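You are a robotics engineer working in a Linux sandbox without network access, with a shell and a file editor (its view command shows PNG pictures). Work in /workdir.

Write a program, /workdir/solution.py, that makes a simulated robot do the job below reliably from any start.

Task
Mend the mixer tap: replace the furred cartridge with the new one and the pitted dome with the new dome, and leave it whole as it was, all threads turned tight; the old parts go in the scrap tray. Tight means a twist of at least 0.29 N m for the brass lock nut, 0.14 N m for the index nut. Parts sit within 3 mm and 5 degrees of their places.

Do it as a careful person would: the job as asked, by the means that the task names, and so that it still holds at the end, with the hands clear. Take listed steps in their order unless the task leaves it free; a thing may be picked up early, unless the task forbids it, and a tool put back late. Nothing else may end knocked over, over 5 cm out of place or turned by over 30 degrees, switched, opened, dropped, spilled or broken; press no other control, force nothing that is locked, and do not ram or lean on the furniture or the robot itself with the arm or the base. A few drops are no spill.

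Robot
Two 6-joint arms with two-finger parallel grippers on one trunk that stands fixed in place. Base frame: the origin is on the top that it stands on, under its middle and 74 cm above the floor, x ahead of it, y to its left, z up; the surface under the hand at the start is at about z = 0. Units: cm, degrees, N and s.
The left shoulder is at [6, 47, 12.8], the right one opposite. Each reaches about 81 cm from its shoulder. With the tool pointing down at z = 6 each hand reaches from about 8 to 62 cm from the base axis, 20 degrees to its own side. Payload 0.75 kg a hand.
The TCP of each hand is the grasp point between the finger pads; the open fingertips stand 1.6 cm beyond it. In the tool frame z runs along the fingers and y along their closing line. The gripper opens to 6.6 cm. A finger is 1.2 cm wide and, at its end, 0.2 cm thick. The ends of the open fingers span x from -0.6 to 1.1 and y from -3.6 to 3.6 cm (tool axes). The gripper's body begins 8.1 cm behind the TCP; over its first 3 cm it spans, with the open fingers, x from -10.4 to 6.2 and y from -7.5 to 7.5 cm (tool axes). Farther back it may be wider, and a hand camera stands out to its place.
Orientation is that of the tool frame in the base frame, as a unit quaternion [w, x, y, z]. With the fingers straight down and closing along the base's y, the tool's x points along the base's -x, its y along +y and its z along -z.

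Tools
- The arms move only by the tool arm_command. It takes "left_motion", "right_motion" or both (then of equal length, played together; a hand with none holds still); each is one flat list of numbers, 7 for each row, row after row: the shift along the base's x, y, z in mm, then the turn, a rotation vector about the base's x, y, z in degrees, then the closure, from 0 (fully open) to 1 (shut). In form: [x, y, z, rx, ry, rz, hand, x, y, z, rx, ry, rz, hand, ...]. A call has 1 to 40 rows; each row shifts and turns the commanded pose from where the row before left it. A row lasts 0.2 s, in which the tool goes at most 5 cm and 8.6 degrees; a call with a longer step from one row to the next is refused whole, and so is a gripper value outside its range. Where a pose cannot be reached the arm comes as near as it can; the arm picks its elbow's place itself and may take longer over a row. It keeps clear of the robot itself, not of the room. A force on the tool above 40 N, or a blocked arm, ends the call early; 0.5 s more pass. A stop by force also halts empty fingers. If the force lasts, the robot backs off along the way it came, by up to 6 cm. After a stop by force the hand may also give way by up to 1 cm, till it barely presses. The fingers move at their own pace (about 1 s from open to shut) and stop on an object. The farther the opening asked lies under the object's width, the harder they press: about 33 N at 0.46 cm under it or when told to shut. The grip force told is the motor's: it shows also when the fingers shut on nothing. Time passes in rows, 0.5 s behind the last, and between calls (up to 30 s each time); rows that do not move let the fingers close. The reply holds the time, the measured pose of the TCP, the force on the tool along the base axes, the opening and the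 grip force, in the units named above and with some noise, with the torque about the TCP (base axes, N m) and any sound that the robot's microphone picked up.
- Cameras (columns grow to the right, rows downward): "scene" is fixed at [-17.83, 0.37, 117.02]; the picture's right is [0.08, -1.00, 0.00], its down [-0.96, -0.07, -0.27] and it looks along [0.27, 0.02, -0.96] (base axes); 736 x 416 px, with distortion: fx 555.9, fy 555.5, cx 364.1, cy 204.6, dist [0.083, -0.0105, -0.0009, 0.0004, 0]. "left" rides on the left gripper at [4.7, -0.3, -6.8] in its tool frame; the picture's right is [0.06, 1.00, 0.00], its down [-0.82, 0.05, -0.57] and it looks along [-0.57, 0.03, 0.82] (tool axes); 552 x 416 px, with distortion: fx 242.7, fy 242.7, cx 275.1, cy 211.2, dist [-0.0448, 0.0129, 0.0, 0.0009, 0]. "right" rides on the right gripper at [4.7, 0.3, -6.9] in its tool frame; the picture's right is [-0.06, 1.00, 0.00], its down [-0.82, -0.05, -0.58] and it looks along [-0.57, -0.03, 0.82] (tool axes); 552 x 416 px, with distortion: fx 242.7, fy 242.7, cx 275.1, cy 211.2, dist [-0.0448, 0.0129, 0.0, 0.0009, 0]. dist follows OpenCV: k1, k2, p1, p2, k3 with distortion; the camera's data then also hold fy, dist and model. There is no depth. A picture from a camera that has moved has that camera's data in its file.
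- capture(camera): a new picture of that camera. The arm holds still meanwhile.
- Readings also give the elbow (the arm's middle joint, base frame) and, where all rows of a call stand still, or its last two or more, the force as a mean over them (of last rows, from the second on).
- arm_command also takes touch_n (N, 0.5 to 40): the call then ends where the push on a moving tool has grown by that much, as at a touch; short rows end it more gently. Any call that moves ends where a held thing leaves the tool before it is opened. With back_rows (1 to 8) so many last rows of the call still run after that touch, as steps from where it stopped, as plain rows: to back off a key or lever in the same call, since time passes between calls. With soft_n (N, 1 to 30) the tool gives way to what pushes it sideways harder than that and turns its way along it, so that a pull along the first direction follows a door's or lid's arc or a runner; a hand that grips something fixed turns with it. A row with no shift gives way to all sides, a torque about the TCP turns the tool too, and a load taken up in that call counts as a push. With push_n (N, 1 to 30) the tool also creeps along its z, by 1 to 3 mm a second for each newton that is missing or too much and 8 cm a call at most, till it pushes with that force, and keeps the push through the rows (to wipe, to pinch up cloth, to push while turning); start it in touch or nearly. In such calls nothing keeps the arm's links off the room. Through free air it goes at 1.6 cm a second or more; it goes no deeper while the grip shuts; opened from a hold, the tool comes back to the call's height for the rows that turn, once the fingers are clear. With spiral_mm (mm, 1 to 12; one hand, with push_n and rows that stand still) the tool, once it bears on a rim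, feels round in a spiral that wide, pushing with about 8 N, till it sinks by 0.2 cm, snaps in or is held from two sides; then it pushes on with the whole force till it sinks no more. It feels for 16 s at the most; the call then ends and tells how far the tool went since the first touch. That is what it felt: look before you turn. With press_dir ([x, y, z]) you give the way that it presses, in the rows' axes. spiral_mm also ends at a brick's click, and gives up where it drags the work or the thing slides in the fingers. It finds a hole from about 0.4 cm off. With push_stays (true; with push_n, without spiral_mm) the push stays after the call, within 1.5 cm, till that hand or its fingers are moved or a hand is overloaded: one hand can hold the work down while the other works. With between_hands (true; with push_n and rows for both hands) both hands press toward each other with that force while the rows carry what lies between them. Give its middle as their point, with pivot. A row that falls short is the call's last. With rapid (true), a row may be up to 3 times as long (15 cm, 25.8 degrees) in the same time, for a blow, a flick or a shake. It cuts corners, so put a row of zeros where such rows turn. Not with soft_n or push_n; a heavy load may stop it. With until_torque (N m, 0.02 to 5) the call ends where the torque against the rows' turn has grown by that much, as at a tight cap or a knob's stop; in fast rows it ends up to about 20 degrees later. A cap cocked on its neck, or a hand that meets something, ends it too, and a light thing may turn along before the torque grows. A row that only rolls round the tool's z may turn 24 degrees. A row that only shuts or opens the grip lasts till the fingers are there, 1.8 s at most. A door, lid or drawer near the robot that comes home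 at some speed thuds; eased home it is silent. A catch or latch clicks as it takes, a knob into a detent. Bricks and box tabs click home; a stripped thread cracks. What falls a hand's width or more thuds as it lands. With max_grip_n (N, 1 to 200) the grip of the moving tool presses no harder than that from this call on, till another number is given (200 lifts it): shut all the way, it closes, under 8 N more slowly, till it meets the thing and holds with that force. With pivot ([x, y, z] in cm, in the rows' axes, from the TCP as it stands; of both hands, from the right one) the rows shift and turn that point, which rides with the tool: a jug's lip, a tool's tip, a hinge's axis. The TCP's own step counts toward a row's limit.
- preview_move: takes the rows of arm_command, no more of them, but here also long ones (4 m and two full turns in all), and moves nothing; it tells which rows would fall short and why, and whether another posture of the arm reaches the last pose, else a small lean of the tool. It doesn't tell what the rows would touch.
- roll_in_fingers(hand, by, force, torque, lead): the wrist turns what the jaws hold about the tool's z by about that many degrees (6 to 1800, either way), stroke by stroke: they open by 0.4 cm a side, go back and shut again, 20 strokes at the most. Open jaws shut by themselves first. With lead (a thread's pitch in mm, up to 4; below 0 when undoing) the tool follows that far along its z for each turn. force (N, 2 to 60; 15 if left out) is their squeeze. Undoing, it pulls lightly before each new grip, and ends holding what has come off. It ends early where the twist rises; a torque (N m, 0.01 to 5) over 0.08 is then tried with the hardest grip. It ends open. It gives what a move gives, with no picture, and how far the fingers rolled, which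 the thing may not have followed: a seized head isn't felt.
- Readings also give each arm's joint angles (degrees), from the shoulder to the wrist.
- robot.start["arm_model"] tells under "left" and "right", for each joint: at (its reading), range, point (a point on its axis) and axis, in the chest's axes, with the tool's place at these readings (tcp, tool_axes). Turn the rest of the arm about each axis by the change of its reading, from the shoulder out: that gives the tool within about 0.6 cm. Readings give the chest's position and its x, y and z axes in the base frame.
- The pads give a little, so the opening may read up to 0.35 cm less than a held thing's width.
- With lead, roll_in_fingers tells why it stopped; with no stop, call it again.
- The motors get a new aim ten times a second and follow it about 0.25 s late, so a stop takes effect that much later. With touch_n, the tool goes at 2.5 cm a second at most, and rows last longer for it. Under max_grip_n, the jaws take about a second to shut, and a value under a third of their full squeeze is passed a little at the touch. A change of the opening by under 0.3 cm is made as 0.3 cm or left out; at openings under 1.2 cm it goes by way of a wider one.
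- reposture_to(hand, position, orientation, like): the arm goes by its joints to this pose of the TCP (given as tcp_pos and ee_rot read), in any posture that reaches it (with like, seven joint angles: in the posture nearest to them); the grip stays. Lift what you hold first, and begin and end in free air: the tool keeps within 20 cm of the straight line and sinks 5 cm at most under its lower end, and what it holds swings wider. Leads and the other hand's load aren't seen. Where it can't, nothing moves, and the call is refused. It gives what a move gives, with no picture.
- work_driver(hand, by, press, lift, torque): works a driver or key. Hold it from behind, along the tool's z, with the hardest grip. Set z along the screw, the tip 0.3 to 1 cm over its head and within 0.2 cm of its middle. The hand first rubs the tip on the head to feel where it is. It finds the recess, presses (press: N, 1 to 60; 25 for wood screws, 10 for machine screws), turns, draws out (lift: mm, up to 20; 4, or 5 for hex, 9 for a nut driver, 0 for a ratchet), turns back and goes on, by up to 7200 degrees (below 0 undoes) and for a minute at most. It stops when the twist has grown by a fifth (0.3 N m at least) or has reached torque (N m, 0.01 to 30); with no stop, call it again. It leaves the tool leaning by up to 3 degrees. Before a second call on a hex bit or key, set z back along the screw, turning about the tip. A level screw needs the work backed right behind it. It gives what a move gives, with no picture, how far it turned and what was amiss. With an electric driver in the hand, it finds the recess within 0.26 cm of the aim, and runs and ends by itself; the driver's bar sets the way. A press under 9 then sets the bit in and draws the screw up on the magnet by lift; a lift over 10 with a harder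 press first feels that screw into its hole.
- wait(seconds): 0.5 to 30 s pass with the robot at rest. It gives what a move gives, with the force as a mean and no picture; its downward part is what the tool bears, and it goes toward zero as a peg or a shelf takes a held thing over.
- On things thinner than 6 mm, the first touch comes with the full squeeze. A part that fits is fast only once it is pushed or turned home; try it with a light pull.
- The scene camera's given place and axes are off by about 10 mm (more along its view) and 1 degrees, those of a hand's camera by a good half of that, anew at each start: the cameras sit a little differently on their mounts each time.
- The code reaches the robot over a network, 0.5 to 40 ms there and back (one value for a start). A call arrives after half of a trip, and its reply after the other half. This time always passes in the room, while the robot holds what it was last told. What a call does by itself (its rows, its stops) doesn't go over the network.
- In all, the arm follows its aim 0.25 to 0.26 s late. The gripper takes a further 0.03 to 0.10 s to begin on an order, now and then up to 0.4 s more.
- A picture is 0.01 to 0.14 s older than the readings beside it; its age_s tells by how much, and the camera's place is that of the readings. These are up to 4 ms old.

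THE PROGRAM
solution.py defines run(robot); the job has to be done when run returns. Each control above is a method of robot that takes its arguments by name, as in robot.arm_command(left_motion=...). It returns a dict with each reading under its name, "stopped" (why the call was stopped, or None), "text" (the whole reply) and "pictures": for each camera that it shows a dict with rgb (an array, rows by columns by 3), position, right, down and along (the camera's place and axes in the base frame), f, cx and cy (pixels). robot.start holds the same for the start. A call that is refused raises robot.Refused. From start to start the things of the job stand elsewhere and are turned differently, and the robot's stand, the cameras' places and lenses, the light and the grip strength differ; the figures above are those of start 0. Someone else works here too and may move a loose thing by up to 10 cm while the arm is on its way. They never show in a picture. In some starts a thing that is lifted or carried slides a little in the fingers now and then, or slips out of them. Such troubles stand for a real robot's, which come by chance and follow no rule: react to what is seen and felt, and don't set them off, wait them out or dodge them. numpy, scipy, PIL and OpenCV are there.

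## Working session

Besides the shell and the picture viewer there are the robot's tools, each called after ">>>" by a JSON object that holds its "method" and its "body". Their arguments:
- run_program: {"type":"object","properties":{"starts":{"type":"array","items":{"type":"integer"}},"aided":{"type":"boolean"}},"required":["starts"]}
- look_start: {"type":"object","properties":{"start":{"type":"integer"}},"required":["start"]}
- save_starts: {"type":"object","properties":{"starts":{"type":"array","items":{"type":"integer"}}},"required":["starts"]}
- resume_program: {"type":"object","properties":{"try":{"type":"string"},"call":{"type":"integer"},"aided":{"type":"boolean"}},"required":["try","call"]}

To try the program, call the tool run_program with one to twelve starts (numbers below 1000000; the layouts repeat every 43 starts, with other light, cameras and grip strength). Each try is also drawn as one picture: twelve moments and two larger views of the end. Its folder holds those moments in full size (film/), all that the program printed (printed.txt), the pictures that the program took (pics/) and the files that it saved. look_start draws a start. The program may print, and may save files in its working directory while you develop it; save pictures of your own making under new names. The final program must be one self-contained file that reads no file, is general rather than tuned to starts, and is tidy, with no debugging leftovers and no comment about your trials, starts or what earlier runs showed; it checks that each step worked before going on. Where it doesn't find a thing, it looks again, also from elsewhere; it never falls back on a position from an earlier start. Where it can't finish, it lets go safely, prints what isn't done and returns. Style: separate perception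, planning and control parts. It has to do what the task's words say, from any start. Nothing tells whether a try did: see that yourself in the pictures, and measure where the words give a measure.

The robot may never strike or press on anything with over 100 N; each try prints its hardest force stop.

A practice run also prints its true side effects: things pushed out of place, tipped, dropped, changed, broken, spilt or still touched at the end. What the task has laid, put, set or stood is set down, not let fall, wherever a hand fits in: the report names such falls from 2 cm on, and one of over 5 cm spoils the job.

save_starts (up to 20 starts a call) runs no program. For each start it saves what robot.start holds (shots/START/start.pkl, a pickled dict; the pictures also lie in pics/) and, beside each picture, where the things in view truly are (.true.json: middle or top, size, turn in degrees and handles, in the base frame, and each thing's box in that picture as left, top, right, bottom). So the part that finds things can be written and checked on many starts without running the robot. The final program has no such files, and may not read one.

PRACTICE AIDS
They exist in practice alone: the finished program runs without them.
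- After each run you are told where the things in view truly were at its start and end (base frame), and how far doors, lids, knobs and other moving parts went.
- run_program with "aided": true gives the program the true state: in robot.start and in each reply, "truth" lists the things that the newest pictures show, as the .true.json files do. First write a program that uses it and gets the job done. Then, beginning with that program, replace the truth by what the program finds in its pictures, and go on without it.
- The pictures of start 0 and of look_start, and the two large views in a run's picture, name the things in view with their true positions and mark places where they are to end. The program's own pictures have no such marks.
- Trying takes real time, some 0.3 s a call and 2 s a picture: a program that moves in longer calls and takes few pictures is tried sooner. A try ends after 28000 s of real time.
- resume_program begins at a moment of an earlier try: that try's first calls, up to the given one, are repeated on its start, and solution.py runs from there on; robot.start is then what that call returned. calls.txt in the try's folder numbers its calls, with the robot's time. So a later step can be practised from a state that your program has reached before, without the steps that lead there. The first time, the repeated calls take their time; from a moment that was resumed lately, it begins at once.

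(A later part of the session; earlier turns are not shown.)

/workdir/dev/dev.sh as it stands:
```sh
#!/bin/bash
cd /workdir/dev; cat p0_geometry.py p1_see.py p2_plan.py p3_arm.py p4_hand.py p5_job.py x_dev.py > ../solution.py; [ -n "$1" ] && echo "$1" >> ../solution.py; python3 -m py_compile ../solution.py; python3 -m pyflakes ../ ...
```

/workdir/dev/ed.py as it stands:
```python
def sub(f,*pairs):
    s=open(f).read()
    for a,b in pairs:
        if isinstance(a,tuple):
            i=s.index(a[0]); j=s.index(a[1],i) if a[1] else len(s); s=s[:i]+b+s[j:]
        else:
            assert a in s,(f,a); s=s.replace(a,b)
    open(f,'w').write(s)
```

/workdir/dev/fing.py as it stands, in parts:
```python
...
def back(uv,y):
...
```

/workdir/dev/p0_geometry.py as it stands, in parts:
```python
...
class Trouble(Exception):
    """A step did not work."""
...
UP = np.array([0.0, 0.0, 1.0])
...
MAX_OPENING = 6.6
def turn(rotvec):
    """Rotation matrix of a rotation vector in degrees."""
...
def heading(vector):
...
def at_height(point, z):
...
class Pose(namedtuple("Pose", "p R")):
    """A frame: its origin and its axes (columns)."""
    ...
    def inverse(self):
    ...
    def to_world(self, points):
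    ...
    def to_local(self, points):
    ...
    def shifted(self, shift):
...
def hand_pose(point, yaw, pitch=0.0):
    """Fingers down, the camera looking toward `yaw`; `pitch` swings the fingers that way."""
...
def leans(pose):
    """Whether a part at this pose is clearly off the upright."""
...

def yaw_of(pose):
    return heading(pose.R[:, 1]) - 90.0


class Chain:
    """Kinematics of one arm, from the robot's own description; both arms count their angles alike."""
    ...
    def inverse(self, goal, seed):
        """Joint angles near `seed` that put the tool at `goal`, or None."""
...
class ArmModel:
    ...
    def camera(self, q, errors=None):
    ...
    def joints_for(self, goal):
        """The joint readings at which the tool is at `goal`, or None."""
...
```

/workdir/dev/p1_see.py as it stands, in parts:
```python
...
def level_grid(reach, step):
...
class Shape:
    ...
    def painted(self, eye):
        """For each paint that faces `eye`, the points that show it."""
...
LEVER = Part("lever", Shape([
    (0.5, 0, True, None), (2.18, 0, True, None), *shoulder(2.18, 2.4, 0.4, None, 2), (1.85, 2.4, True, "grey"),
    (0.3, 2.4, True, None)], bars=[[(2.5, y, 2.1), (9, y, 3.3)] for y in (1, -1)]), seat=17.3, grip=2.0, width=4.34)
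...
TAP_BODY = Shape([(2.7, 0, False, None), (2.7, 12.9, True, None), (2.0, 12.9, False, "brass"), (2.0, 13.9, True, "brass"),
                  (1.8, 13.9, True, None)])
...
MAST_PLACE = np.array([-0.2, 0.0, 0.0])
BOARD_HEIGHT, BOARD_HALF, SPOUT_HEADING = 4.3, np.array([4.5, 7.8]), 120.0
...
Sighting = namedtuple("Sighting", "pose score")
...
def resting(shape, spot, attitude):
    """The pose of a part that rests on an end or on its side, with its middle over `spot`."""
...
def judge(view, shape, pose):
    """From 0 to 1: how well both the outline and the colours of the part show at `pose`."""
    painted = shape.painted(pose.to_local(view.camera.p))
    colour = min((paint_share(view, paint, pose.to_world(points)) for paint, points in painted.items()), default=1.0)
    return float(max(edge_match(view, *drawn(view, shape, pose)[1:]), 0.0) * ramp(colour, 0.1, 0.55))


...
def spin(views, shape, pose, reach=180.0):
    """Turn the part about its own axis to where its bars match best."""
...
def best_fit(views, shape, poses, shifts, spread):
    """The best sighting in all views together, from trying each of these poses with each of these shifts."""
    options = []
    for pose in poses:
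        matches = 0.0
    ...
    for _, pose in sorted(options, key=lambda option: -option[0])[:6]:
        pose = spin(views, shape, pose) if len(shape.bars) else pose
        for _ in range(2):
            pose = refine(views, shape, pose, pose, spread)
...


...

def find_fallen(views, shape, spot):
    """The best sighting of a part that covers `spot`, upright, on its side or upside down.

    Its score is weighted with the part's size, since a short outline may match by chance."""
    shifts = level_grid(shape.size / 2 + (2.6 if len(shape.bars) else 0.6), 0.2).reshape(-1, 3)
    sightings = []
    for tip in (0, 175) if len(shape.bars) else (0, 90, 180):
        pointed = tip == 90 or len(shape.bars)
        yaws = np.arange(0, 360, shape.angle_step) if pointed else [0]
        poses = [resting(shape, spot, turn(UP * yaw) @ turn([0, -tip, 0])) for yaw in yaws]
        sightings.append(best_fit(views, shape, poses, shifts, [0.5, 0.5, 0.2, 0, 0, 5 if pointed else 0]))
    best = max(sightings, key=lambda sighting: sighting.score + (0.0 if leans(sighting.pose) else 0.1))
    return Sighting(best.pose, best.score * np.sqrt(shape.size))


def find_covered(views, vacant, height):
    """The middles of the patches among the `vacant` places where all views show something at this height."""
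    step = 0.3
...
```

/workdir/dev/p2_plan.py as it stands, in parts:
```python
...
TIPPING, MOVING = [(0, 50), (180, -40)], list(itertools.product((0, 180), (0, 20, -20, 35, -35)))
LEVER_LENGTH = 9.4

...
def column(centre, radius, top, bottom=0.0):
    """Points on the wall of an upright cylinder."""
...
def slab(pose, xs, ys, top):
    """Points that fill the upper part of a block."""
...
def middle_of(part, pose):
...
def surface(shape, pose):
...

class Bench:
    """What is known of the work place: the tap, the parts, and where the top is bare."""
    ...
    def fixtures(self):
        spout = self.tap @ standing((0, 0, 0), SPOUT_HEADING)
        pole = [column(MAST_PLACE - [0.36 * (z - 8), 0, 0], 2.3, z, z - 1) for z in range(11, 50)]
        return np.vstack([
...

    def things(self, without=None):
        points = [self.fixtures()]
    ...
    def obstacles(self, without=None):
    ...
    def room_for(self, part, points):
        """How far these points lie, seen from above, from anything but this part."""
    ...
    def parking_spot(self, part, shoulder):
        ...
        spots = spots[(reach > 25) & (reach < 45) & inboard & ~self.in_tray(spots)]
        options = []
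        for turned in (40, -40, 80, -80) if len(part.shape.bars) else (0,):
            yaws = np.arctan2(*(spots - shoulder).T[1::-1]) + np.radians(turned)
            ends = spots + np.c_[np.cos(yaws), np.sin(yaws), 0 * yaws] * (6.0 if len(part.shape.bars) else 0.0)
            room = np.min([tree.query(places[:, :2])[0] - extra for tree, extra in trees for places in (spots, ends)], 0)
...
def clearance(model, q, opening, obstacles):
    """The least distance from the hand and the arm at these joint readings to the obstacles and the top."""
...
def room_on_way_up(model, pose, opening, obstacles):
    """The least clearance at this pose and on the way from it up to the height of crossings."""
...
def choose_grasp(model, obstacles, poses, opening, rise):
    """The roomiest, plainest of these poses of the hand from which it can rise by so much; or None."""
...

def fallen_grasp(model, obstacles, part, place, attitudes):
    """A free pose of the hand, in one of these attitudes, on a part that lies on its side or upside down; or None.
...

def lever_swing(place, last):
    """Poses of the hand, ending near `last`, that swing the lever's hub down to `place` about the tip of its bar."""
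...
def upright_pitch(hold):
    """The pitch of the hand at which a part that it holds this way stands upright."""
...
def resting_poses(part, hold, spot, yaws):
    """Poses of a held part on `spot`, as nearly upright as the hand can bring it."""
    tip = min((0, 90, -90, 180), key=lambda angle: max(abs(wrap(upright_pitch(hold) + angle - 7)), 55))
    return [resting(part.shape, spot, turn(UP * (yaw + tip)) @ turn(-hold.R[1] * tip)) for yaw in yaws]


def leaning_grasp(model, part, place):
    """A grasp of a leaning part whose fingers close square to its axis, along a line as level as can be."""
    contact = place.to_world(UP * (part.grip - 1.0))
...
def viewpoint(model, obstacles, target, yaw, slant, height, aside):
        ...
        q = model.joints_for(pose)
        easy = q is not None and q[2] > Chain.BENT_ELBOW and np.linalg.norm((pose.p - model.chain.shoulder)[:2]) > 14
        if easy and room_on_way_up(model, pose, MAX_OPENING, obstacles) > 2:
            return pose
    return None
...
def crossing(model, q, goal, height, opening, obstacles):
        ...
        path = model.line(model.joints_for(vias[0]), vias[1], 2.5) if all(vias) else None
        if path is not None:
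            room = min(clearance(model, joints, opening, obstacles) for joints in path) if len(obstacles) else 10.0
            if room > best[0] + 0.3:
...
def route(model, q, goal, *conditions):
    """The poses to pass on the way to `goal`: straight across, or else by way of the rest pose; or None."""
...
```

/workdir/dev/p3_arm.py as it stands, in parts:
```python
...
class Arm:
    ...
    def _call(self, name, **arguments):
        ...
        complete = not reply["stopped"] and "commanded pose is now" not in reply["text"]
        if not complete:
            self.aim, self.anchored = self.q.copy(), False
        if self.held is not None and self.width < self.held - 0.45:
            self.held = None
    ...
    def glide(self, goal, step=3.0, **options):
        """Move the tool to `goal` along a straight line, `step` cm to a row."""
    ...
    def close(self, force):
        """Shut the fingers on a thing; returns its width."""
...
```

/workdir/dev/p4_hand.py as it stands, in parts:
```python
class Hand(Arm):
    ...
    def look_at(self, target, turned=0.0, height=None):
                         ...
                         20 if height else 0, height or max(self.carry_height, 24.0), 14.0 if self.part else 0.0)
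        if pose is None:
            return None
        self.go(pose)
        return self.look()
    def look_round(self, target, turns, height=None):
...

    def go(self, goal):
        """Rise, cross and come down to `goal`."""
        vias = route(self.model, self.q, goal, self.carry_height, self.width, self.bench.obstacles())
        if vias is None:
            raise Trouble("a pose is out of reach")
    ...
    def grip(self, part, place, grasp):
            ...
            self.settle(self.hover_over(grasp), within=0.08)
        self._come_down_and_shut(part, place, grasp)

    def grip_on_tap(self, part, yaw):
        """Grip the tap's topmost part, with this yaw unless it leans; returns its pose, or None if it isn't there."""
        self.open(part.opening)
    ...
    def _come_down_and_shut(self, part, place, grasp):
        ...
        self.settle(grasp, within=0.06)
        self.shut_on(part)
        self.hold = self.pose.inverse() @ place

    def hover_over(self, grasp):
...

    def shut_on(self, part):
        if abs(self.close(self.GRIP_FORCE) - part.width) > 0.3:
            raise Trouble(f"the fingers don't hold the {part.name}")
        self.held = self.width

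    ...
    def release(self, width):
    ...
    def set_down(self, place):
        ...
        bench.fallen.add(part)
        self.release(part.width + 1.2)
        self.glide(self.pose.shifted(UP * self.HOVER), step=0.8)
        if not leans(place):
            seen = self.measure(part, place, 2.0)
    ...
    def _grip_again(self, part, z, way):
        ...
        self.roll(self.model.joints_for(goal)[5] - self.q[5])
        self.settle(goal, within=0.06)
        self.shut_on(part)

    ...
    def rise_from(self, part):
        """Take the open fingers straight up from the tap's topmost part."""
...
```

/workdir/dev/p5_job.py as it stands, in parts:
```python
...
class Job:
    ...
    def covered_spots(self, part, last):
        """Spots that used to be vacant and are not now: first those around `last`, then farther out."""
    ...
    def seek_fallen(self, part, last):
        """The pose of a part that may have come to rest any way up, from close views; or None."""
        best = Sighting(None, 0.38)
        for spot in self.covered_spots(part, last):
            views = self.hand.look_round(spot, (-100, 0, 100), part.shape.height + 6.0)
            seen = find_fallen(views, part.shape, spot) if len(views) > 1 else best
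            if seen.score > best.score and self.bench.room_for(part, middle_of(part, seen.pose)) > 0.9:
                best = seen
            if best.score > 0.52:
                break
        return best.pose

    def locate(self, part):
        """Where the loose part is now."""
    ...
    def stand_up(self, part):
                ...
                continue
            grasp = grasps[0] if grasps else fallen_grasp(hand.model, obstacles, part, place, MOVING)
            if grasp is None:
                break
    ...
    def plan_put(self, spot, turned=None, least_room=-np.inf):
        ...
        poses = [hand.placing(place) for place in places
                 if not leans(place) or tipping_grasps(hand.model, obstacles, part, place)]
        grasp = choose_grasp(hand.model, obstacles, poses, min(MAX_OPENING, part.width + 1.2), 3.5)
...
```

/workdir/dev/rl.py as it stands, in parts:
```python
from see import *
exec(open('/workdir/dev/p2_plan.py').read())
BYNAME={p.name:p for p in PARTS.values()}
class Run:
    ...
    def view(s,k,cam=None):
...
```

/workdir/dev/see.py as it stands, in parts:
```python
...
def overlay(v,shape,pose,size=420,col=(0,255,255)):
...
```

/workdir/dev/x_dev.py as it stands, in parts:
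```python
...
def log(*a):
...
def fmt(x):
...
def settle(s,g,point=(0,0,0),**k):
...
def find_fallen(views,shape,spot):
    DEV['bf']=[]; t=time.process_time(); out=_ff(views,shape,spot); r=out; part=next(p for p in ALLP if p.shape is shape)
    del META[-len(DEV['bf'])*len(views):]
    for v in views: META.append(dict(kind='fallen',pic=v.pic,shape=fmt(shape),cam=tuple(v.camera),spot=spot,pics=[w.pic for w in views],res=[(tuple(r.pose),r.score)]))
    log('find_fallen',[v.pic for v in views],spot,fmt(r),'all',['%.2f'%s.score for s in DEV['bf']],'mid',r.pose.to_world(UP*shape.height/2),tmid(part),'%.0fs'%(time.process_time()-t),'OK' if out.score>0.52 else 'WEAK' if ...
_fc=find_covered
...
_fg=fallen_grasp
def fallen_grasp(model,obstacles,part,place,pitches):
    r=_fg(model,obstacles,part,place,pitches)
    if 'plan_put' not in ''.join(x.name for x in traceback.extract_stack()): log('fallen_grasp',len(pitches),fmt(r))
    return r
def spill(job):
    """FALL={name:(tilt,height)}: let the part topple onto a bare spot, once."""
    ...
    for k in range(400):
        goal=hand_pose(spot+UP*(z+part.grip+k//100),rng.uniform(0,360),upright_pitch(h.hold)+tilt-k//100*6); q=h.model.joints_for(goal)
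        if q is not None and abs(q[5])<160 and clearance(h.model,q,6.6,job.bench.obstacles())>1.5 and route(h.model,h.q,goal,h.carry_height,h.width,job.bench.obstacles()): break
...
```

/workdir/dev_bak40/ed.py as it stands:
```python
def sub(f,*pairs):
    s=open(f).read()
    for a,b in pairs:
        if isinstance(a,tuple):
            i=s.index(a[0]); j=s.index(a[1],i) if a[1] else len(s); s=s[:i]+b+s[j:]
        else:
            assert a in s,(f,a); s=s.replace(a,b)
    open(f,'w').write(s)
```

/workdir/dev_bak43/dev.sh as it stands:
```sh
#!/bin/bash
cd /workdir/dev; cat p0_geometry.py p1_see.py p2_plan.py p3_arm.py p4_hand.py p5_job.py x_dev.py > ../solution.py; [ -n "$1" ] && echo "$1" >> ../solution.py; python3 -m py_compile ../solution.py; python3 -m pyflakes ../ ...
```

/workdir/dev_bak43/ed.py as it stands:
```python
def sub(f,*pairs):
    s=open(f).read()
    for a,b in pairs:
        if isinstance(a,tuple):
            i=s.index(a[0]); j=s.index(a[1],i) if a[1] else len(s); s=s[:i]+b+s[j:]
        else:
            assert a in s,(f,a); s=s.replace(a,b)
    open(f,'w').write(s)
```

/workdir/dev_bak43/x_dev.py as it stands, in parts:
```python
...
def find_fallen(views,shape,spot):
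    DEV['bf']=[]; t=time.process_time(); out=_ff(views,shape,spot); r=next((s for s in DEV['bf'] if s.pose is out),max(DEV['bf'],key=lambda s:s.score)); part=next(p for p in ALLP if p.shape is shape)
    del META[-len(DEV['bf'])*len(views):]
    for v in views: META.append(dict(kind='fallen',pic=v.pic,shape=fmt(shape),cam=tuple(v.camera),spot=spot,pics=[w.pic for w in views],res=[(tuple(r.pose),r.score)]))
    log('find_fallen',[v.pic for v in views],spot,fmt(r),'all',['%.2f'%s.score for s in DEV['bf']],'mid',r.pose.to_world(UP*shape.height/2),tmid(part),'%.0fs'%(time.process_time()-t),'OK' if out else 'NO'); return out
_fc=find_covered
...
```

```bash
cd /workdir/dev && cat > e47.py <<'EOF'
from ed import sub
sub('p0_geometry.py',
 ('''def yaw_of(pose):''','''def on_side(pose):
    return abs(pose.R[2, 2]) < 0.5


def by_ends(hold):
    """Whether the fingers close along the axis of a part that has this pose in the hand."""
    return abs(hold.R[1, 2]) > 0.7


def yaw_of(pose):'''))
sub('p1_see.py',
 (('''def find_fallen(''','''def find_covered('''),'''def find_fallen(views, shape, spot):
    """The pose of a part that covers `spot`, upright, on its side or upside down; or None."""
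    if len(shape.bars):
        reach, tips = 2.6, [np.eye(3), turn([0, -175, 0])] + [turn([0, 7, 0]) @ turn([side, 0, 0]) for side in (90, -90)]
    else:
        reach, tips = 0.6, [turn([tip, 0, 0]) for tip in (0, 90, 180)]
    shifts = level_grid(shape.size / 2 + reach, 0.2).reshape(-1, 3)
    sightings = []
    for tip in tips:
        pointed = len(shape.bars) or abs(tip[2, 2]) < 0.5
        poses = [resting(shape, spot, turn(UP * yaw) @ tip) for yaw in np.arange(0, 360 if pointed else 1, shape.angle_step)]
        sightings.append(best_fit(views, shape, poses, shifts, [0.5, 0.5, 0.2, 0, 0, 5 if pointed else 0]))
    best = max(sightings, key=lambda sighting: sighting.score + (0.0 if leans(sighting.pose) else 0.1))
    return best.pose if best.score > min(0.28, 0.52 / np.sqrt(shape.size)) else None  # short outlines match by chance


'''),
 ('''    options = []
    for tilt in (0, 4, -4, 9, -9, 15, -15):
        pose = Pose(np.zeros(3), turn([0, tilt, 0])) @ Pose(expected.p * [1, 0, 1], expected.R)
''','''    centred = Pose(expected.p * [1, 0, 1] - [0, expected.R[1, 2] * shape.height / 2 * by_ends(expected), 0], expected.R)
    options = []
    for tilt in (0, 4, -4, 9, -9, 15, -15):
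        pose = Pose(np.zeros(3), turn([0, tilt, 0])) @ centred
'''))
sub('p2_plan.py',
 ('''class Bench:''','''MAST = np.vstack([column(MAST_PLACE, 5.1, 4.2), column(MAST_PLACE, 4.4, 6.5, 4), column(MAST_PLACE, 3.3, 10.5, 6),
                  *[column(MAST_PLACE - [0.36 * (z - 8), 0, 0], 2.3, z, z - 1) for z in range(11, 50)]])


class Bench:'''),
 (('''        pole = [column''','''    def things('''),'''        board = slab(self.tap, *np.outer(BOARD_HALF, [-1, 1]), BOARD_HEIGHT)
        hoses = slab(self.tap, (4.5, 12), (-4.5, 4.5), 1.5)
        return np.vstack([board, hoses, slab(spout, (0, 12.3), (-1.7, 1.7), 11.0), surface(TAP_BODY, self.tap), MAST])

'''),
 (('''def fallen_grasp(''','''def lever_swing('''),'''def low_grasp(model, obstacles, part, contact, attitudes):
    """A free pose of the hand, with one of these yaws and pitches, whose fingertips close on `contact`; or None."""
    tips = Pose(np.array([-0.25, 0, -1]), np.eye(3))
    poses = [hand_pose(at_height(contact, max(contact[2], 1.25)), yaw, pitch) @ tips for yaw, pitch in attitudes]
    grasp = choose_grasp(model, obstacles, poses, part.opening, 5.0)
    return grasp.pose if grasp and room_on_way_up(model, grasp.pose, part.opening, obstacles) > 0.2 else None


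def fallen_grasp(model, obstacles, part, place, attitudes):
    """A grasp on the wall of a part that lies on its side or upside down, in one of these attitudes; or None.

    Fingers that slant toward the part's foot can tip it up by a quarter turn."""
    if part is LEVER:
        yaws = [] if on_side(place) else [heading(place.R[:, 0])]
    else:
        yaws = [heading(-place.R[:, 2])] if on_side(place) else range(0, 360, 15)
    return low_grasp(model, obstacles, part, place.to_world(UP * (part.grip - 1.0)),
                     [(yaw + turned, pitch) for yaw in yaws for turned, pitch in attitudes])


def end_grasp(model, obstacles, part, place):
    """A grasp on the two ends of a short part that lies on its side, above its middle; or None."""
    if not on_side(place) or part.shape.height > part.width:
        return None
    return low_grasp(model, obstacles, part, middle_of(part, place) + UP * 0.7,
                     [(heading(place.R[:, 2]) + 90 + turned, pitch) for turned, pitch in MOVING if abs(pitch) < 30])


def tipping_grasps(model, obstacles, part, place):
    """The poses of the hand that it takes to tip the part up where it lies: for the lever two, else one; or None."""
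    if part is not LEVER:
        grasps = [fallen_grasp(model, obstacles, part, place, TIPPING)]
    elif cKDTree(obstacles[obstacles[:, 2] > 4, :2]).query(surface(part.shape, place)[:, :2])[0].min() > 5:
        grasps = [fallen_grasp(model, obstacles, part, place, [attitude]) for attitude in TIPPING]
    else:
        return None
    return grasps if all(grasps) else None


'''),
 ('''    """Poses of a held part on `spot`, as nearly upright as the hand can bring it."""
''','''    """Poses of a held part on `spot`, as nearly upright as the hand can bring it.

    Held by its ends, it is put on the edge of its foot, so that it rocks upright when the fingers draw back."""
    if by_ends(hold):
        lean = turn([-np.sign(hold.R[2, 1]) * ROCKING, 0, 0])
        return [Pose(spot + UP * part.shape.radius * np.sin(np.radians(ROCKING)), turn(UP * yaw) @ lean) for yaw in yaws]
'''),
 ('''LEVER_LENGTH = 9.4''','''LEVER_LENGTH, ROCKING = 9.4, 42.0'''),
 ('''        easy = q is not None and q[2] > Chain.BENT_ELBOW and np.linalg.norm((pose.p - model.chain.shoulder)[:2]) > 14
        if easy and room_on_way_up(model, pose, MAX_OPENING, obstacles) > 2:
''','''        if q is None or q[2] < Chain.BENT_ELBOW or abs(q[0]) > 105 or np.linalg.norm((pose.p - model.chain.shoulder)[:2]) < 14:
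            continue
        if room_on_way_up(model, pose, MAX_OPENING, obstacles) > 2:
'''),
 ('''        if path is not None:
            room =''','''        if path is not None and min(clearance(model, joints, opening, MAST) for joints in path) > 1.0:
            room ='''))
sub('p3_arm.py',
 ('''        if not complete:
            self.aim, self.anchored = self.q.copy(), False
''','''        if not complete or "out of reach" in reply["text"]:
            complete, self.aim, self.anchored = False, self.q.copy(), False
'''))
sub('p4_hand.py',
 ('''        if pose is None:
            return None
        self.go(pose)''','''        if pose is None or self.way_to(pose) is None:
            return None
        self.go(pose)'''),
 ('''    def go(self, goal):
        """Rise, cross and come down to `goal`."""
        vias = route(self.model, self.q, goal, self.carry_height, self.width, self.bench.obstacles())
''','''    def way_to(self, goal):
        return route(self.model, self.q, goal, self.carry_height, self.width, self.bench.obstacles())

    def go(self, goal):
        """Rise, cross and come down to `goal`."""
        vias = self.way_to(goal)
'''),
 ('''        self._come_down_and_shut(part, place, grasp)

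    def grip_on_tap''','''        self._come_down(part, place, grasp)
        self.shut_on(part, part.shape.height if by_ends(self.hold) else part.width)

    def grip_on_tap'''),
 ('''        self._come_down_and_shut(part, place, grasp)
        return place

    def _come_down_and_shut(self, part, place, grasp):''','''        self._come_down(part, place, grasp)
        if self.close(self.GRIP_FORCE) < 1.0:
            self.rise_from(part)
            return None
        self.check_grip(part, part.width)
        return place

    def _come_down(self, part, place, grasp):'''),
 ('''        self.shut_on(part)
        self.hold = self.pose.inverse() @ place
''','''        self.hold = self.pose.inverse() @ place
'''),
 ('''    def shut_on(self, part):
        if abs(self.close(self.GRIP_FORCE) - part.width) > 0.3:
            raise Trouble(f"the fingers don't hold the {part.name}")
''','''    def shut_on(self, part, width):
        self.close(self.GRIP_FORCE)
        self.check_grip(part, width)

    def check_grip(self, part, width):
        if abs(self.width - width) > 0.3:
            raise Trouble(f"the fingers don't hold the {part.name}")
'''),
 ('''        self.settle(goal, within=0.06)
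        self.shut_on(part)''','''        self.settle(goal, within=0.06)
        self.shut_on(part, part.width)'''),
 ('''        self.release(part.width + 1.2)
        self.glide(self.pose.shifted(UP * self.HOVER), step=0.8)
        if not leans(place):''','''        self.release(self.width + (0.7 if by_ends(self.hold) else 1.2))
        self.glide(self.pose.shifted((-self.pose.R[:, 2] if by_ends(self.hold) else UP) * self.HOVER), step=0.8)
        if not leans(place):'''))
sub('p5_job.py',
 (('''        best = Sighting(None, 0.38)''','''    def locate(self, part):'''),
  '''        for spot in self.covered_spots(part, last):
            views = self.hand.look_round(spot, (-100, 0, 100), part.shape.height + 6.0)
            place = find_fallen(views, part.shape, spot) if len(views) > 1 else None
            if place and self.bench.room_for(part, middle_of(part, place)) > 0.9:
                return place
        return None

'''),
 ('''            grasp = grasps[0] if grasps else fallen_grasp(hand.model, obstacles, part, place, MOVING)
''','''            grasp = (grasps[0] if grasps else fallen_grasp(hand.model, obstacles, part, place, MOVING)
                     or end_grasp(hand.model, obstacles, part, place))
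'''),
 ('''                 if not leans(place) or tipping_grasps(hand.model, obstacles, part, place)]''',
  '''                 if place.R[2, 2] > 0.5 or tipping_grasps(hand.model, obstacles, part, place)]'''))
sub('x_dev.py',
 ("r=out; part=","r=next((s for s in DEV['bf'] if s.pose is out),max(DEV['bf'],key=lambda s:s.score)); part="),
 ("'OK' if out.score>0.52 else 'WEAK' if out.score>0.38 else 'NO'","'OK' if out else 'NO'"),
 ("def spill(job):","""_eg=end_grasp
def end_grasp(*a):
    r=_eg(*a); log('end_grasp',fmt(r)); return r
def spill(job):"""))
EOF
python3 e47.py && ./dev.sh && cat > t13.py <<'EOF'
from rl import *
import time
R=Run('043_start0'); m=R.model
for pics,spot in (([38,39,40],[42.85,-24.17,0]),([41,42,43],[49.1,-25.75,0]),([52,53,54],[8.74,-11.71,0]),([58,59,60],[56.23,-49,0]),([107,108,109],[-24.28,-38.08,0])):
    vs=[R.view(k) for k in pics]; S=[]
    _bf=best_fit
    import rl,see
    def bf(*a):
        r=_bf(*a); S.append(r); return r
    find_fallen.__globals__['best_fit']=bf
    t=time.time(); p=find_fallen(vs,LEVER.shape,np.array(spot)); find_fallen.__globals__['best_fit']=_bf
    print(pics,p and (p.p,heading(p.R[:,0]),p.R[:,2]),[round(s.score,2) for s in S],round(time.time()-t))
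    if pics[0]==38:
        b=max(S,key=lambda s:s.score); print(b.pose)
        cv2.imwrite('view/b.png',np.hstack([overlay(v,LEVER.shape,b.pose,420)[...,::-1] for v in vs]))
R=Run('043_start23'); m=R.model
import re
print(clearance(m,m.joints_for(hand_pose([7.5,-1.1,24.7],170)),6,MAST))
for y in range(0,360,30):
    q=m.joints_for(hand_pose([-0.17,-2.94,24.29],y))
    if q is not None: print(y,q[5].round(),clearance(m,q,6,MAST).round(1))
EOF
python3 t13.py
```

```text
[38, 39, 40] None [np.float64(0.04), np.float64(0.1), np.float64(0.22), np.float64(0.2)] 11
Pose(p=array([ 42.83, -23.  ,   1.99]), R=array([[ 0.91, -0.39, -0.12],
       [-0.11,  0.05, -0.99],
       [ 0.39,  0.92, -0.  ]]))
[41, 42, 43] None [np.float64(0.0), np.float64(0.1), np.float64(0.11), np.float64(0.11)] 9
[52, 53, 54] None [np.float64(0.04), np.float64(0.21), np.float64(0.16), np.float64(0.18)] 9
[58, 59, 60] None [np.float64(0.13), np.float64(0.21), np.float64(0.17), np.float64(0.19)] 9
[107, 108, 109] None [np.float64(0.08), np.float64(0.19), np.float64(0.22), np.float64(0.21)] 9
3.0099296967860876
0 99.0 0.5
30 69.0 -0.1
60 39.0 -0.5
90 9.0 -0.6
120 -21.0 0.9
150 -51.0 -1.3
180 -81.0 -1.3
210 -111.0 -0.1
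240 -141.0 -0.5
270 -171.0 -0.6
300 159.0 0.9
330 129.0 0.3
```

View /workdir/dev/view/b.png

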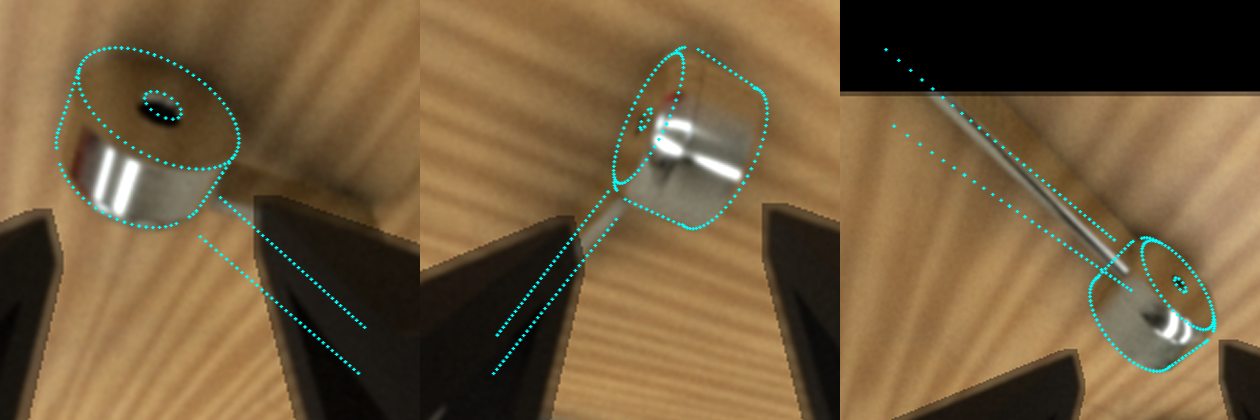

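```bash
cd /workdir/dev && cat > e48.py <<'EOF'
from ed import sub
sub('p1_see.py',
 ('''        pose = spin(views, shape, pose) if len(shape.bars) else pose
''','''        if len(shape.bars) and not on_side(pose):
            pose = spin(views, shape, pose)
'''),
 ('''    painted = shape.painted(pose.to_local(view.camera.p))
''','''    painted = shape.painted(pose.to_local(view.camera.p))
    if on_side(pose):
        painted.pop("grey", None)  # chrome mirrors the wood then
'''))
EOF
python3 e48.py && python3 t13.py | head -9
```

```text
[38, 39, 40] (array([ 42.73, -23.08,   2.07]), -0.1720098974056403, array([-0., -1., -0.])) [np.float64(0.04), np.float64(0.1), np.float64(0.33), np.float64(0.23)] 9
Pose(p=array([ 42.73, -23.08,   2.07]), R=array([[ 0.99,  0.12, -0.  ],
       [-0.  , -0.  , -1.  ],
       [-0.12,  0.99, -0.  ]]))
[41, 42, 43] None [np.float64(0.0), np.float64(0.1), np.float64(0.14), np.float64(0.15)] 8
[52, 53, 54] None [np.float64(0.04), np.float64(0.21), np.float64(0.18), np.float64(0.21)] 8
[58, 59, 60] None [np.float64(0.13), np.float64(0.21), np.float64(0.19), np.float64(0.16)] 8
[107, 108, 109] None [np.float64(0.08), np.float64(0.19), np.float64(0.25), np.float64(0.22)] 8
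3.0099296967860876
```

View /workdir/dev/view/b.png

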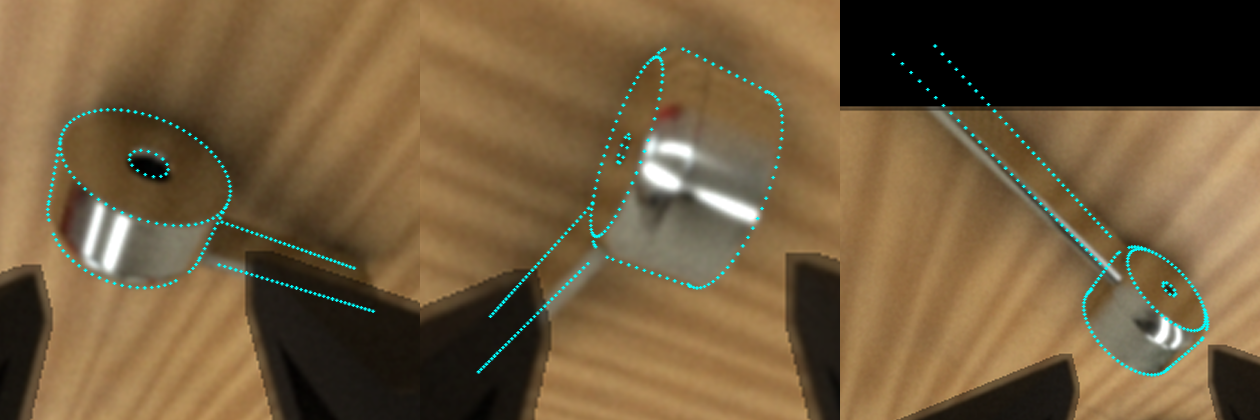

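```bash
cd /workdir/dev && cat > e49.py <<'EOF'
from ed import sub
sub('p2_plan.py',
 ('''        if path is not None and min(clearance(model, joints, opening, MAST) for joints in path) > 1.0:
            room =''','''        to_mast = [clearance(model, joints, opening, MAST) for joints in path or ()]
        if path and min(to_mast) >= min(to_mast[0], 1.5):
            room ='''))
sub('x_dev.py',
 ("""upright_pitch(h.hold)+tilt-k//100*6); q=""","""upright_pitch(h.hold)+(tilt-k//100*6 if tilt>0 else 0))
        if tilt<0: goal=Pose(goal.p,turn((goal@h.hold).R[:,0]*tilt*rng.choice([-1,1]))@goal.R)
        q="""),
 ("""    r=_fg(model,obstacles,part,place,pitches)
""","""    r=_fg(model,obstacles,part,place,pitches)
    if part.name in globals().get('ENDS',()) and on_side(place) and _eg(model,obstacles,part,place) and part not in DEV.get('ends',()): r=None
"""),
 ("log('end_grasp',fmt(r)); return r","log('end_grasp',fmt(r)); DEV.setdefault('ends',[]).append(a[2]); return r"))
EOF
python3 e49.py && ./dev.sh 'NSTEPS=5; ENDS=("index nut","lock nut","pitted dome"); FALL={"lever":(-76,4.2),"index nut":(65,3),"lock nut":(65,3),"pitted dome":(65,3)}'; tail -1 ../solution.py
```

```text
NSTEPS=5; ENDS=("index nut","lock nut","pitted dome"); FALL={"lever":(-76,4.2),"index nut":(65,3),"lock nut":(65,3),"pitted dome":(65,3)}
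```

>>> {"method": "run_program", "body": {"starts": [0,2,3,9,10,14,21,25], "aided": true}}

```text
start 0: the program ran to its end; ended at 808 s after 540 calls; force stops 0; side effects: none; picture: runs/044_start0/film.png
truly, at the start (base frame, cm): new cartridge middle [7.4, -9.0, 5.0], turned -125.0 degrees; new dome middle [33.2, -14.1, 2.2], turned -94.0 degrees; tap lever middle [17.3, -2.0, 19.0], turned -150.0 degrees; index nut middle [19.0, -5.0, 20.5], turned -150.0 degrees; pitted dome middle [19.0, -5.0, 15.1], turned -150.0 degrees; mixer scrap top [26.5, -38.0, 0.4], turned -91.0 degrees; tap leaflet middle [41.9, 30.2, 13.3], turned -86.0 degrees; scrap tray middle [26.5, -38.0, 1.3], turned -91.0 degrees; large float middle [0.0, -29.0, 1.3], turned -79.0 degrees
truly, at the end (base frame, cm): 
Test drop; trying again.
Test drop; trying again.
Test drop; trying again.
There is no room to put the pitted dome down; trying again.
There is no room to put the pitted dome down; trying again.
There is no room to put the pitted dome down; trying again.
Stopped: there is no room to put the pitted dome down. Not done: scrapping the pitted dome, taking off the lock nut.
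In bringing the hand clear: there is no room to put the pitted dome down.

start 2: the program ran to its end; ended at 547 s after 381 calls; force stops 0; side effects: none; picture: runs/044_start2/film.png
truly, at the start (base frame, cm): new cartridge middle [11.9, 0.1, 5.0], turned -48.0 degrees; new dome middle [20.5, -13.2, 2.2], turned -108.0 degrees; tap lever middle [22.3, 3.0, 19.0], turned -150.0 degrees; index nut middle [24.0, 0.0, 20.5], turned -150.0 degrees; pitted dome middle [24.0, 0.0, 15.1], turned -150.0 degrees; mixer scrap top [32.3, -31.6, 0.4], turned -84.0 degrees; tap leaflet middle [42.8, 39.8, 13.3], turned -92.0 degrees; scrap tray middle [32.3, -31.6, 1.3], turned -84.0 degrees; large float middle [5.0, -24.0, 1.3], turned -79.0 degrees
truly, at the end (base frame, cm): new cartridge middle [11.9, 0.1, 5.0], turned -48.0 degrees; new dome middle [20.5, -13.2, 2.2], turned -108.0 degrees; tap lever middle [22.3, 3.0, 19.0], turned -150.0 degrees; index nut middle [32.9, -17.3, 0.8], turned -86.0 degrees; pitted dome middle [24.0, 0.0, 15.1], turned -150.0 degrees; mixer scrap top [32.3, -31.6, 0.4], turned -84.0 degrees; tap leaflet middle [42.8, 39.8, 13.3], turned -92.0 degrees; scrap tray middle [32.3, -31.6, 1.3], turned -84.0 degrees; easing oil cap middle [66.0, -58.0, 15.2], turned -103.0 degrees
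The part left the fingers; trying again.
The part left the fingers; trying again.
The part left the fingers; trying again.
There is no room to put the index nut down; trying again.
Stopped: there is no room to put the index nut down. Not done: taking off the index nut, taking off the lever, scrapping the pitted dome, taking off the lock nut.
In bringing the hand clear: there is no room to put the index nut down.

start 3: the program ran to its end; ended at 878 s after 619 calls; force stops 0; side effects: none; picture: runs/044_start3/film.png
truly, at the start (base frame, cm): new cartridge middle [9.5, -6.8, 5.0], turned 159.0 degrees; new dome middle [29.1, -22.3, 2.2], turned -59.0 degrees; tap lever middle [17.3, -2.0, 19.0], turned -150.0 degrees; index nut middle [19.0, -5.0, 20.5], turned -150.0 degrees; pitted dome middle [19.0, -5.0, 15.1], turned -150.0 degrees; mixer scrap top [26.9, -38.0, 0.4], turned -81.0 degrees; scrap tray middle [26.9, -38.0, 1.3], turned -81.0 degrees; tap leaflet middle [45.7, 16.8, 13.3], turned -91.0 degrees; large float middle [0.0, -29.0, 1.3], turned -79.0 degrees
truly, at the end (base frame, cm): new cartridge middle [9.5, -6.8, 5.0], turned 159.0 degrees; new dome middle [29.1, -22.3, 2.2], turned -59.0 degrees; tap lever middle [43.9, -30.2, 1.7], turned -66.0 degrees; index nut middle [7.0, -19.1, 0.8], turned -180.0 degrees; furred cartridge middle [19.0, -5.0, 15.6], turned -150.0 degrees; pitted dome middle [19.0, -5.0, 15.1], turned -150.0 degrees; mixer scrap top [26.9, -38.0, 0.4], turned -81.0 degrees; scrap tray middle [26.9, -38.0, 1.3], turned -81.0 degrees; easing oil cap middle [61.0, -63.0, 15.2], turned -103.0 degrees; tap grease lid middle [59.0, -50.0, 4.2], turned -86.0 degrees; tap leaflet middle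 [45.7, 16.8, 13.3], turned -91.0 degrees; tap grease tub middle [59.0, -50.0, 2.4], turned -86.0 degrees
Test drop; trying again.
The index nut is not to be seen; trying again.
The arm was stopped on its way; trying again.
Test drop; trying again.
There is no room to put the lever down; trying again.
There is no room to put the lever down; trying again.
There is no room to put the lever down; trying again.
Stopped: there is no room to put the lever down. Not done: taking off the lever, scrapping the pitted dome, taking off the lock nut.
In bringing the hand clear: there is no room to put the lever down.

start 9: the program ran to its end; ended at 863 s after 563 calls; force stops 0; side effects: none; picture: runs/044_start9/film.png
truly, at the start (base frame, cm): new cartridge middle [31.4, -18.4, 5.0], turned 126.0 degrees; new dome middle [49.3, -12.5, 2.2], turned -105.0 degrees; tap lever middle [32.3, -2.0, 19.0], turned -150.0 degrees; index nut middle [34.0, -5.0, 20.5], turned -150.0 degrees; pitted dome middle [34.0, -5.0, 15.1], turned -150.0 degrees; mixer scrap top [37.2, -37.9, 0.4], turned -97.0 degrees; scrap tray middle [37.2, -37.9, 1.3], turned -97.0 degrees; large float middle [15.0, -29.0, 1.3], turned -79.0 degrees
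truly, at the end (base frame, cm): 
Test drop; trying again.
Test drop; trying again.
Test drop; trying again.
There is no room to put the pitted dome down; trying again.
There is no room to put the pitted dome down; trying again.
There is no room to put the pitted dome down; trying again.
Stopped: there is no room to put the pitted dome down. Not done: scrapping the pitted dome, taking off the lock nut.
In bringing the hand clear: there is no room to put the pitted dome down.

start 10: the program ran to its end; ended at 820 s after 533 calls; force stops 0; side effects: none; picture: runs/044_start10/film.png
truly, at the start (base frame, cm): new cartridge middle [8.9, 1.1, 5.0], turned -3.0 degrees; new dome middle [41.7, 0.2, 2.2], turned -53.0 degrees; tap lever middle [22.3, 3.0, 19.0], turned -150.0 degrees; index nut middle [24.0, 0.0, 20.5], turned -150.0 degrees; pitted dome middle [24.0, 0.0, 15.1], turned -150.0 degrees; mixer scrap top [32.0, -29.2, 0.4], turned -96.0 degrees; tap leaflet middle [51.2, 36.6, 13.3], turned -93.0 degrees; scrap tray middle [32.0, -29.2, 1.3], turned -96.0 degrees; large float middle [5.0, -24.0, 1.3], turned -79.0 degrees
truly, at the end (base frame, cm): new cartridge middle [8.9, 1.1, 5.0], turned -3.0 degrees; new dome middle [41.7, 0.2, 2.2], turned -53.0 degrees; brass lock nut middle [24.0, 0.0, 14.6], turned -150.0 degrees; tap lever middle [39.5, -13.3, 1.7], turned 98.0 degrees; index nut middle [10.0, -11.9, 0.8], turned -61.0 degrees; furred cartridge middle [24.0, 0.0, 15.6], turned -150.0 degrees; pitted dome middle [23.2, -25.0, 2.2], turned 31.0 degrees; mixer scrap top [32.0, -29.2, 0.4], turned -96.0 degrees; tap leaflet middle [51.2, 36.6, 13.3], turned -93.0 degrees; scrap tray middle [32.0, -29.2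, 1.3], turned -96.0 degrees; easing oil cap middle [66.0, -58.0, 15.2], turned -103.0 degrees
Test drop; trying again.
The part left the fingers; trying again.
Test drop; trying again.
Test drop; trying again.
There is no room to put the pitted dome down; trying again.
There is no room to put the pitted dome down; trying again.
There is no room to put the pitted dome down; trying again.
Stopped: there is no room to put the pitted dome down. Not done: scrapping the pitted dome, taking off the lock nut.
In bringing the hand clear: there is no room to put the pitted dome down.

start 14: the program ran to its end; ended at 962 s after 635 calls; force stops 0; side effects: none; picture: runs/044_start14/film.png
truly, at the start (base frame, cm): new cartridge middle [14.6, -12.4, 5.0], turned -102.0 degrees; new dome middle [12.6, 8.3, 2.2], turned -101.0 degrees; tap lever middle [22.3, 3.0, 19.0], turned -150.0 degrees; index nut middle [24.0, 0.0, 20.5], turned -150.0 degrees; pitted dome middle [24.0, 0.0, 15.1], turned -150.0 degrees; mixer scrap top [30.5, -32.7, 0.4], turned -111.0 degrees; scrap tray middle [30.5, -32.7, 1.3], turned -111.0 degrees; tap leaflet middle [48.5, 27.0, 13.3], turned -89.0 degrees; large float middle [5.0, -24.0, 1.3], turned -79.0 degrees
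truly, at the end (base frame, cm): 
Test drop; trying again.
Test drop; trying again.
There is no room to put the lever down; trying again.
Test drop; trying again.
There is no room to put the pitted dome down; trying again.
There is no room to put the pitted dome down; trying again.
There is no room to put the pitted dome down; trying again.
Stopped: there is no room to put the pitted dome down. Not done: scrapping the pitted dome, taking off the lock nut.
In bringing the hand clear: there is no room to put the pitted dome down.

start 21: the program ran to its end; ended at 660 s after 437 calls; force stops 0; side effects: none; picture: runs/044_start21/film.png
truly, at the start (base frame, cm): new cartridge middle [12.1, -9.5, 5.0], turned 47.0 degrees; new dome middle [40.0, -20.4, 2.2], turned 126.0 degrees; tap lever middle [22.3, -2.0, 19.0], turned -150.0 degrees; index nut middle [24.0, -5.0, 20.5], turned -150.0 degrees; pitted dome middle [24.0, -5.0, 15.1], turned -150.0 degrees; mixer scrap top [25.2, -36.2, 0.4], turned -107.0 degrees; scrap tray middle [25.2, -36.2, 1.3], turned -107.0 degrees; tap leaflet middle [52.3, 24.0, 13.3], turned -84.0 degrees; large float middle [5.0, -29.0, 1.3], turned -79.0 degrees
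truly, at the end (base frame, cm): new cartridge middle [12.1, -9.5, 5.0], turned 47.0 degrees; new dome middle [40.0, -20.4, 2.2], turned 126.0 degrees; tap lever middle [22.3, -2.0, 19.0], turned -150.0 degrees; index nut middle [15.4, -10.9, 1.2], turned -124.0 degrees; pitted dome middle [24.0, -5.0, 15.1], turned -150.0 degrees; mixer scrap top [25.2, -36.2, 0.4], turned -107.0 degrees; scrap tray middle [25.2, -36.2, 1.3], turned -107.0 degrees; tap leaflet middle [52.3, 24.0, 13.3], turned -84.0 degrees; easing oil cap middle [66.0, -63.0, 15.2], turned -103.0 degrees
Test drop; trying again.
The index nut has fallen over and can't be stood up; trying again.
The index nut has fallen over and can't be stood up; trying again.
The index nut has fallen over and can't be stood up; trying again.
Stopped: the index nut is not to be seen. Not done: taking off the index nut, taking off the lever, scrapping the pitted dome, taking off the lock nut.

start 25: the program ran to its end; ended at 817 s after 517 calls; force stops 0; side effects: none; picture: runs/044_start25/film.png
truly, at the start (base frame, cm): new cartridge middle [11.3, -9.9, 5.0], turned -4.0 degrees; new dome middle [32.3, -18.5, 2.2], turned -163.0 degrees; tap lever middle [27.3, -2.0, 19.0], turned -150.0 degrees; index nut middle [29.0, -5.0, 20.5], turned -150.0 degrees; pitted dome middle [29.0, -5.0, 15.1], turned -150.0 degrees; mixer scrap top [28.8, -33.1, 0.4], turned -5.0 degrees; scrap tray middle [28.8, -33.1, 1.3], turned -5.0 degrees; large float middle [10.0, -29.0, 1.3], turned -79.0 degrees; tap leaflet middle [55.8, 25.7, 13.3], turned -91.0 degrees
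truly, at the end (base frame, cm): new cartridge middle [11.3, -9.9, 5.0], turned -4.0 degrees; new dome middle [32.3, -18.5, 2.2], turned -163.0 degrees; tap lever middle [47.7, -34.0, 1.7], turned 60.0 degrees; index nut middle [44.2, -23.8, 0.8], turned -17.0 degrees; furred cartridge middle [29.0, -5.0, 15.6], turned -150.0 degrees; pitted dome middle [29.0, -5.0, 15.1], turned -150.0 degrees; mixer scrap top [28.8, -33.1, 0.4], turned -5.0 degrees; scrap tray middle [28.8, -33.1, 1.3], turned -5.0 degrees; tap leaflet middle [55.8, 25.7, 13.3], turned -91.0 degrees; large float middle [10.0, -29.0, 1.3], turned -79.0 degrees
Test drop; trying again.
The index nut is not where it was; trying again.
Test drop; trying again.
The lever is not where it was; trying again.
The lever is not where it was; trying again.
The lever is not where it was; trying again.
Stopped: the lever is not where it was. Not done: taking off the lever, scrapping the pitted dome, taking off the lock nut.
```

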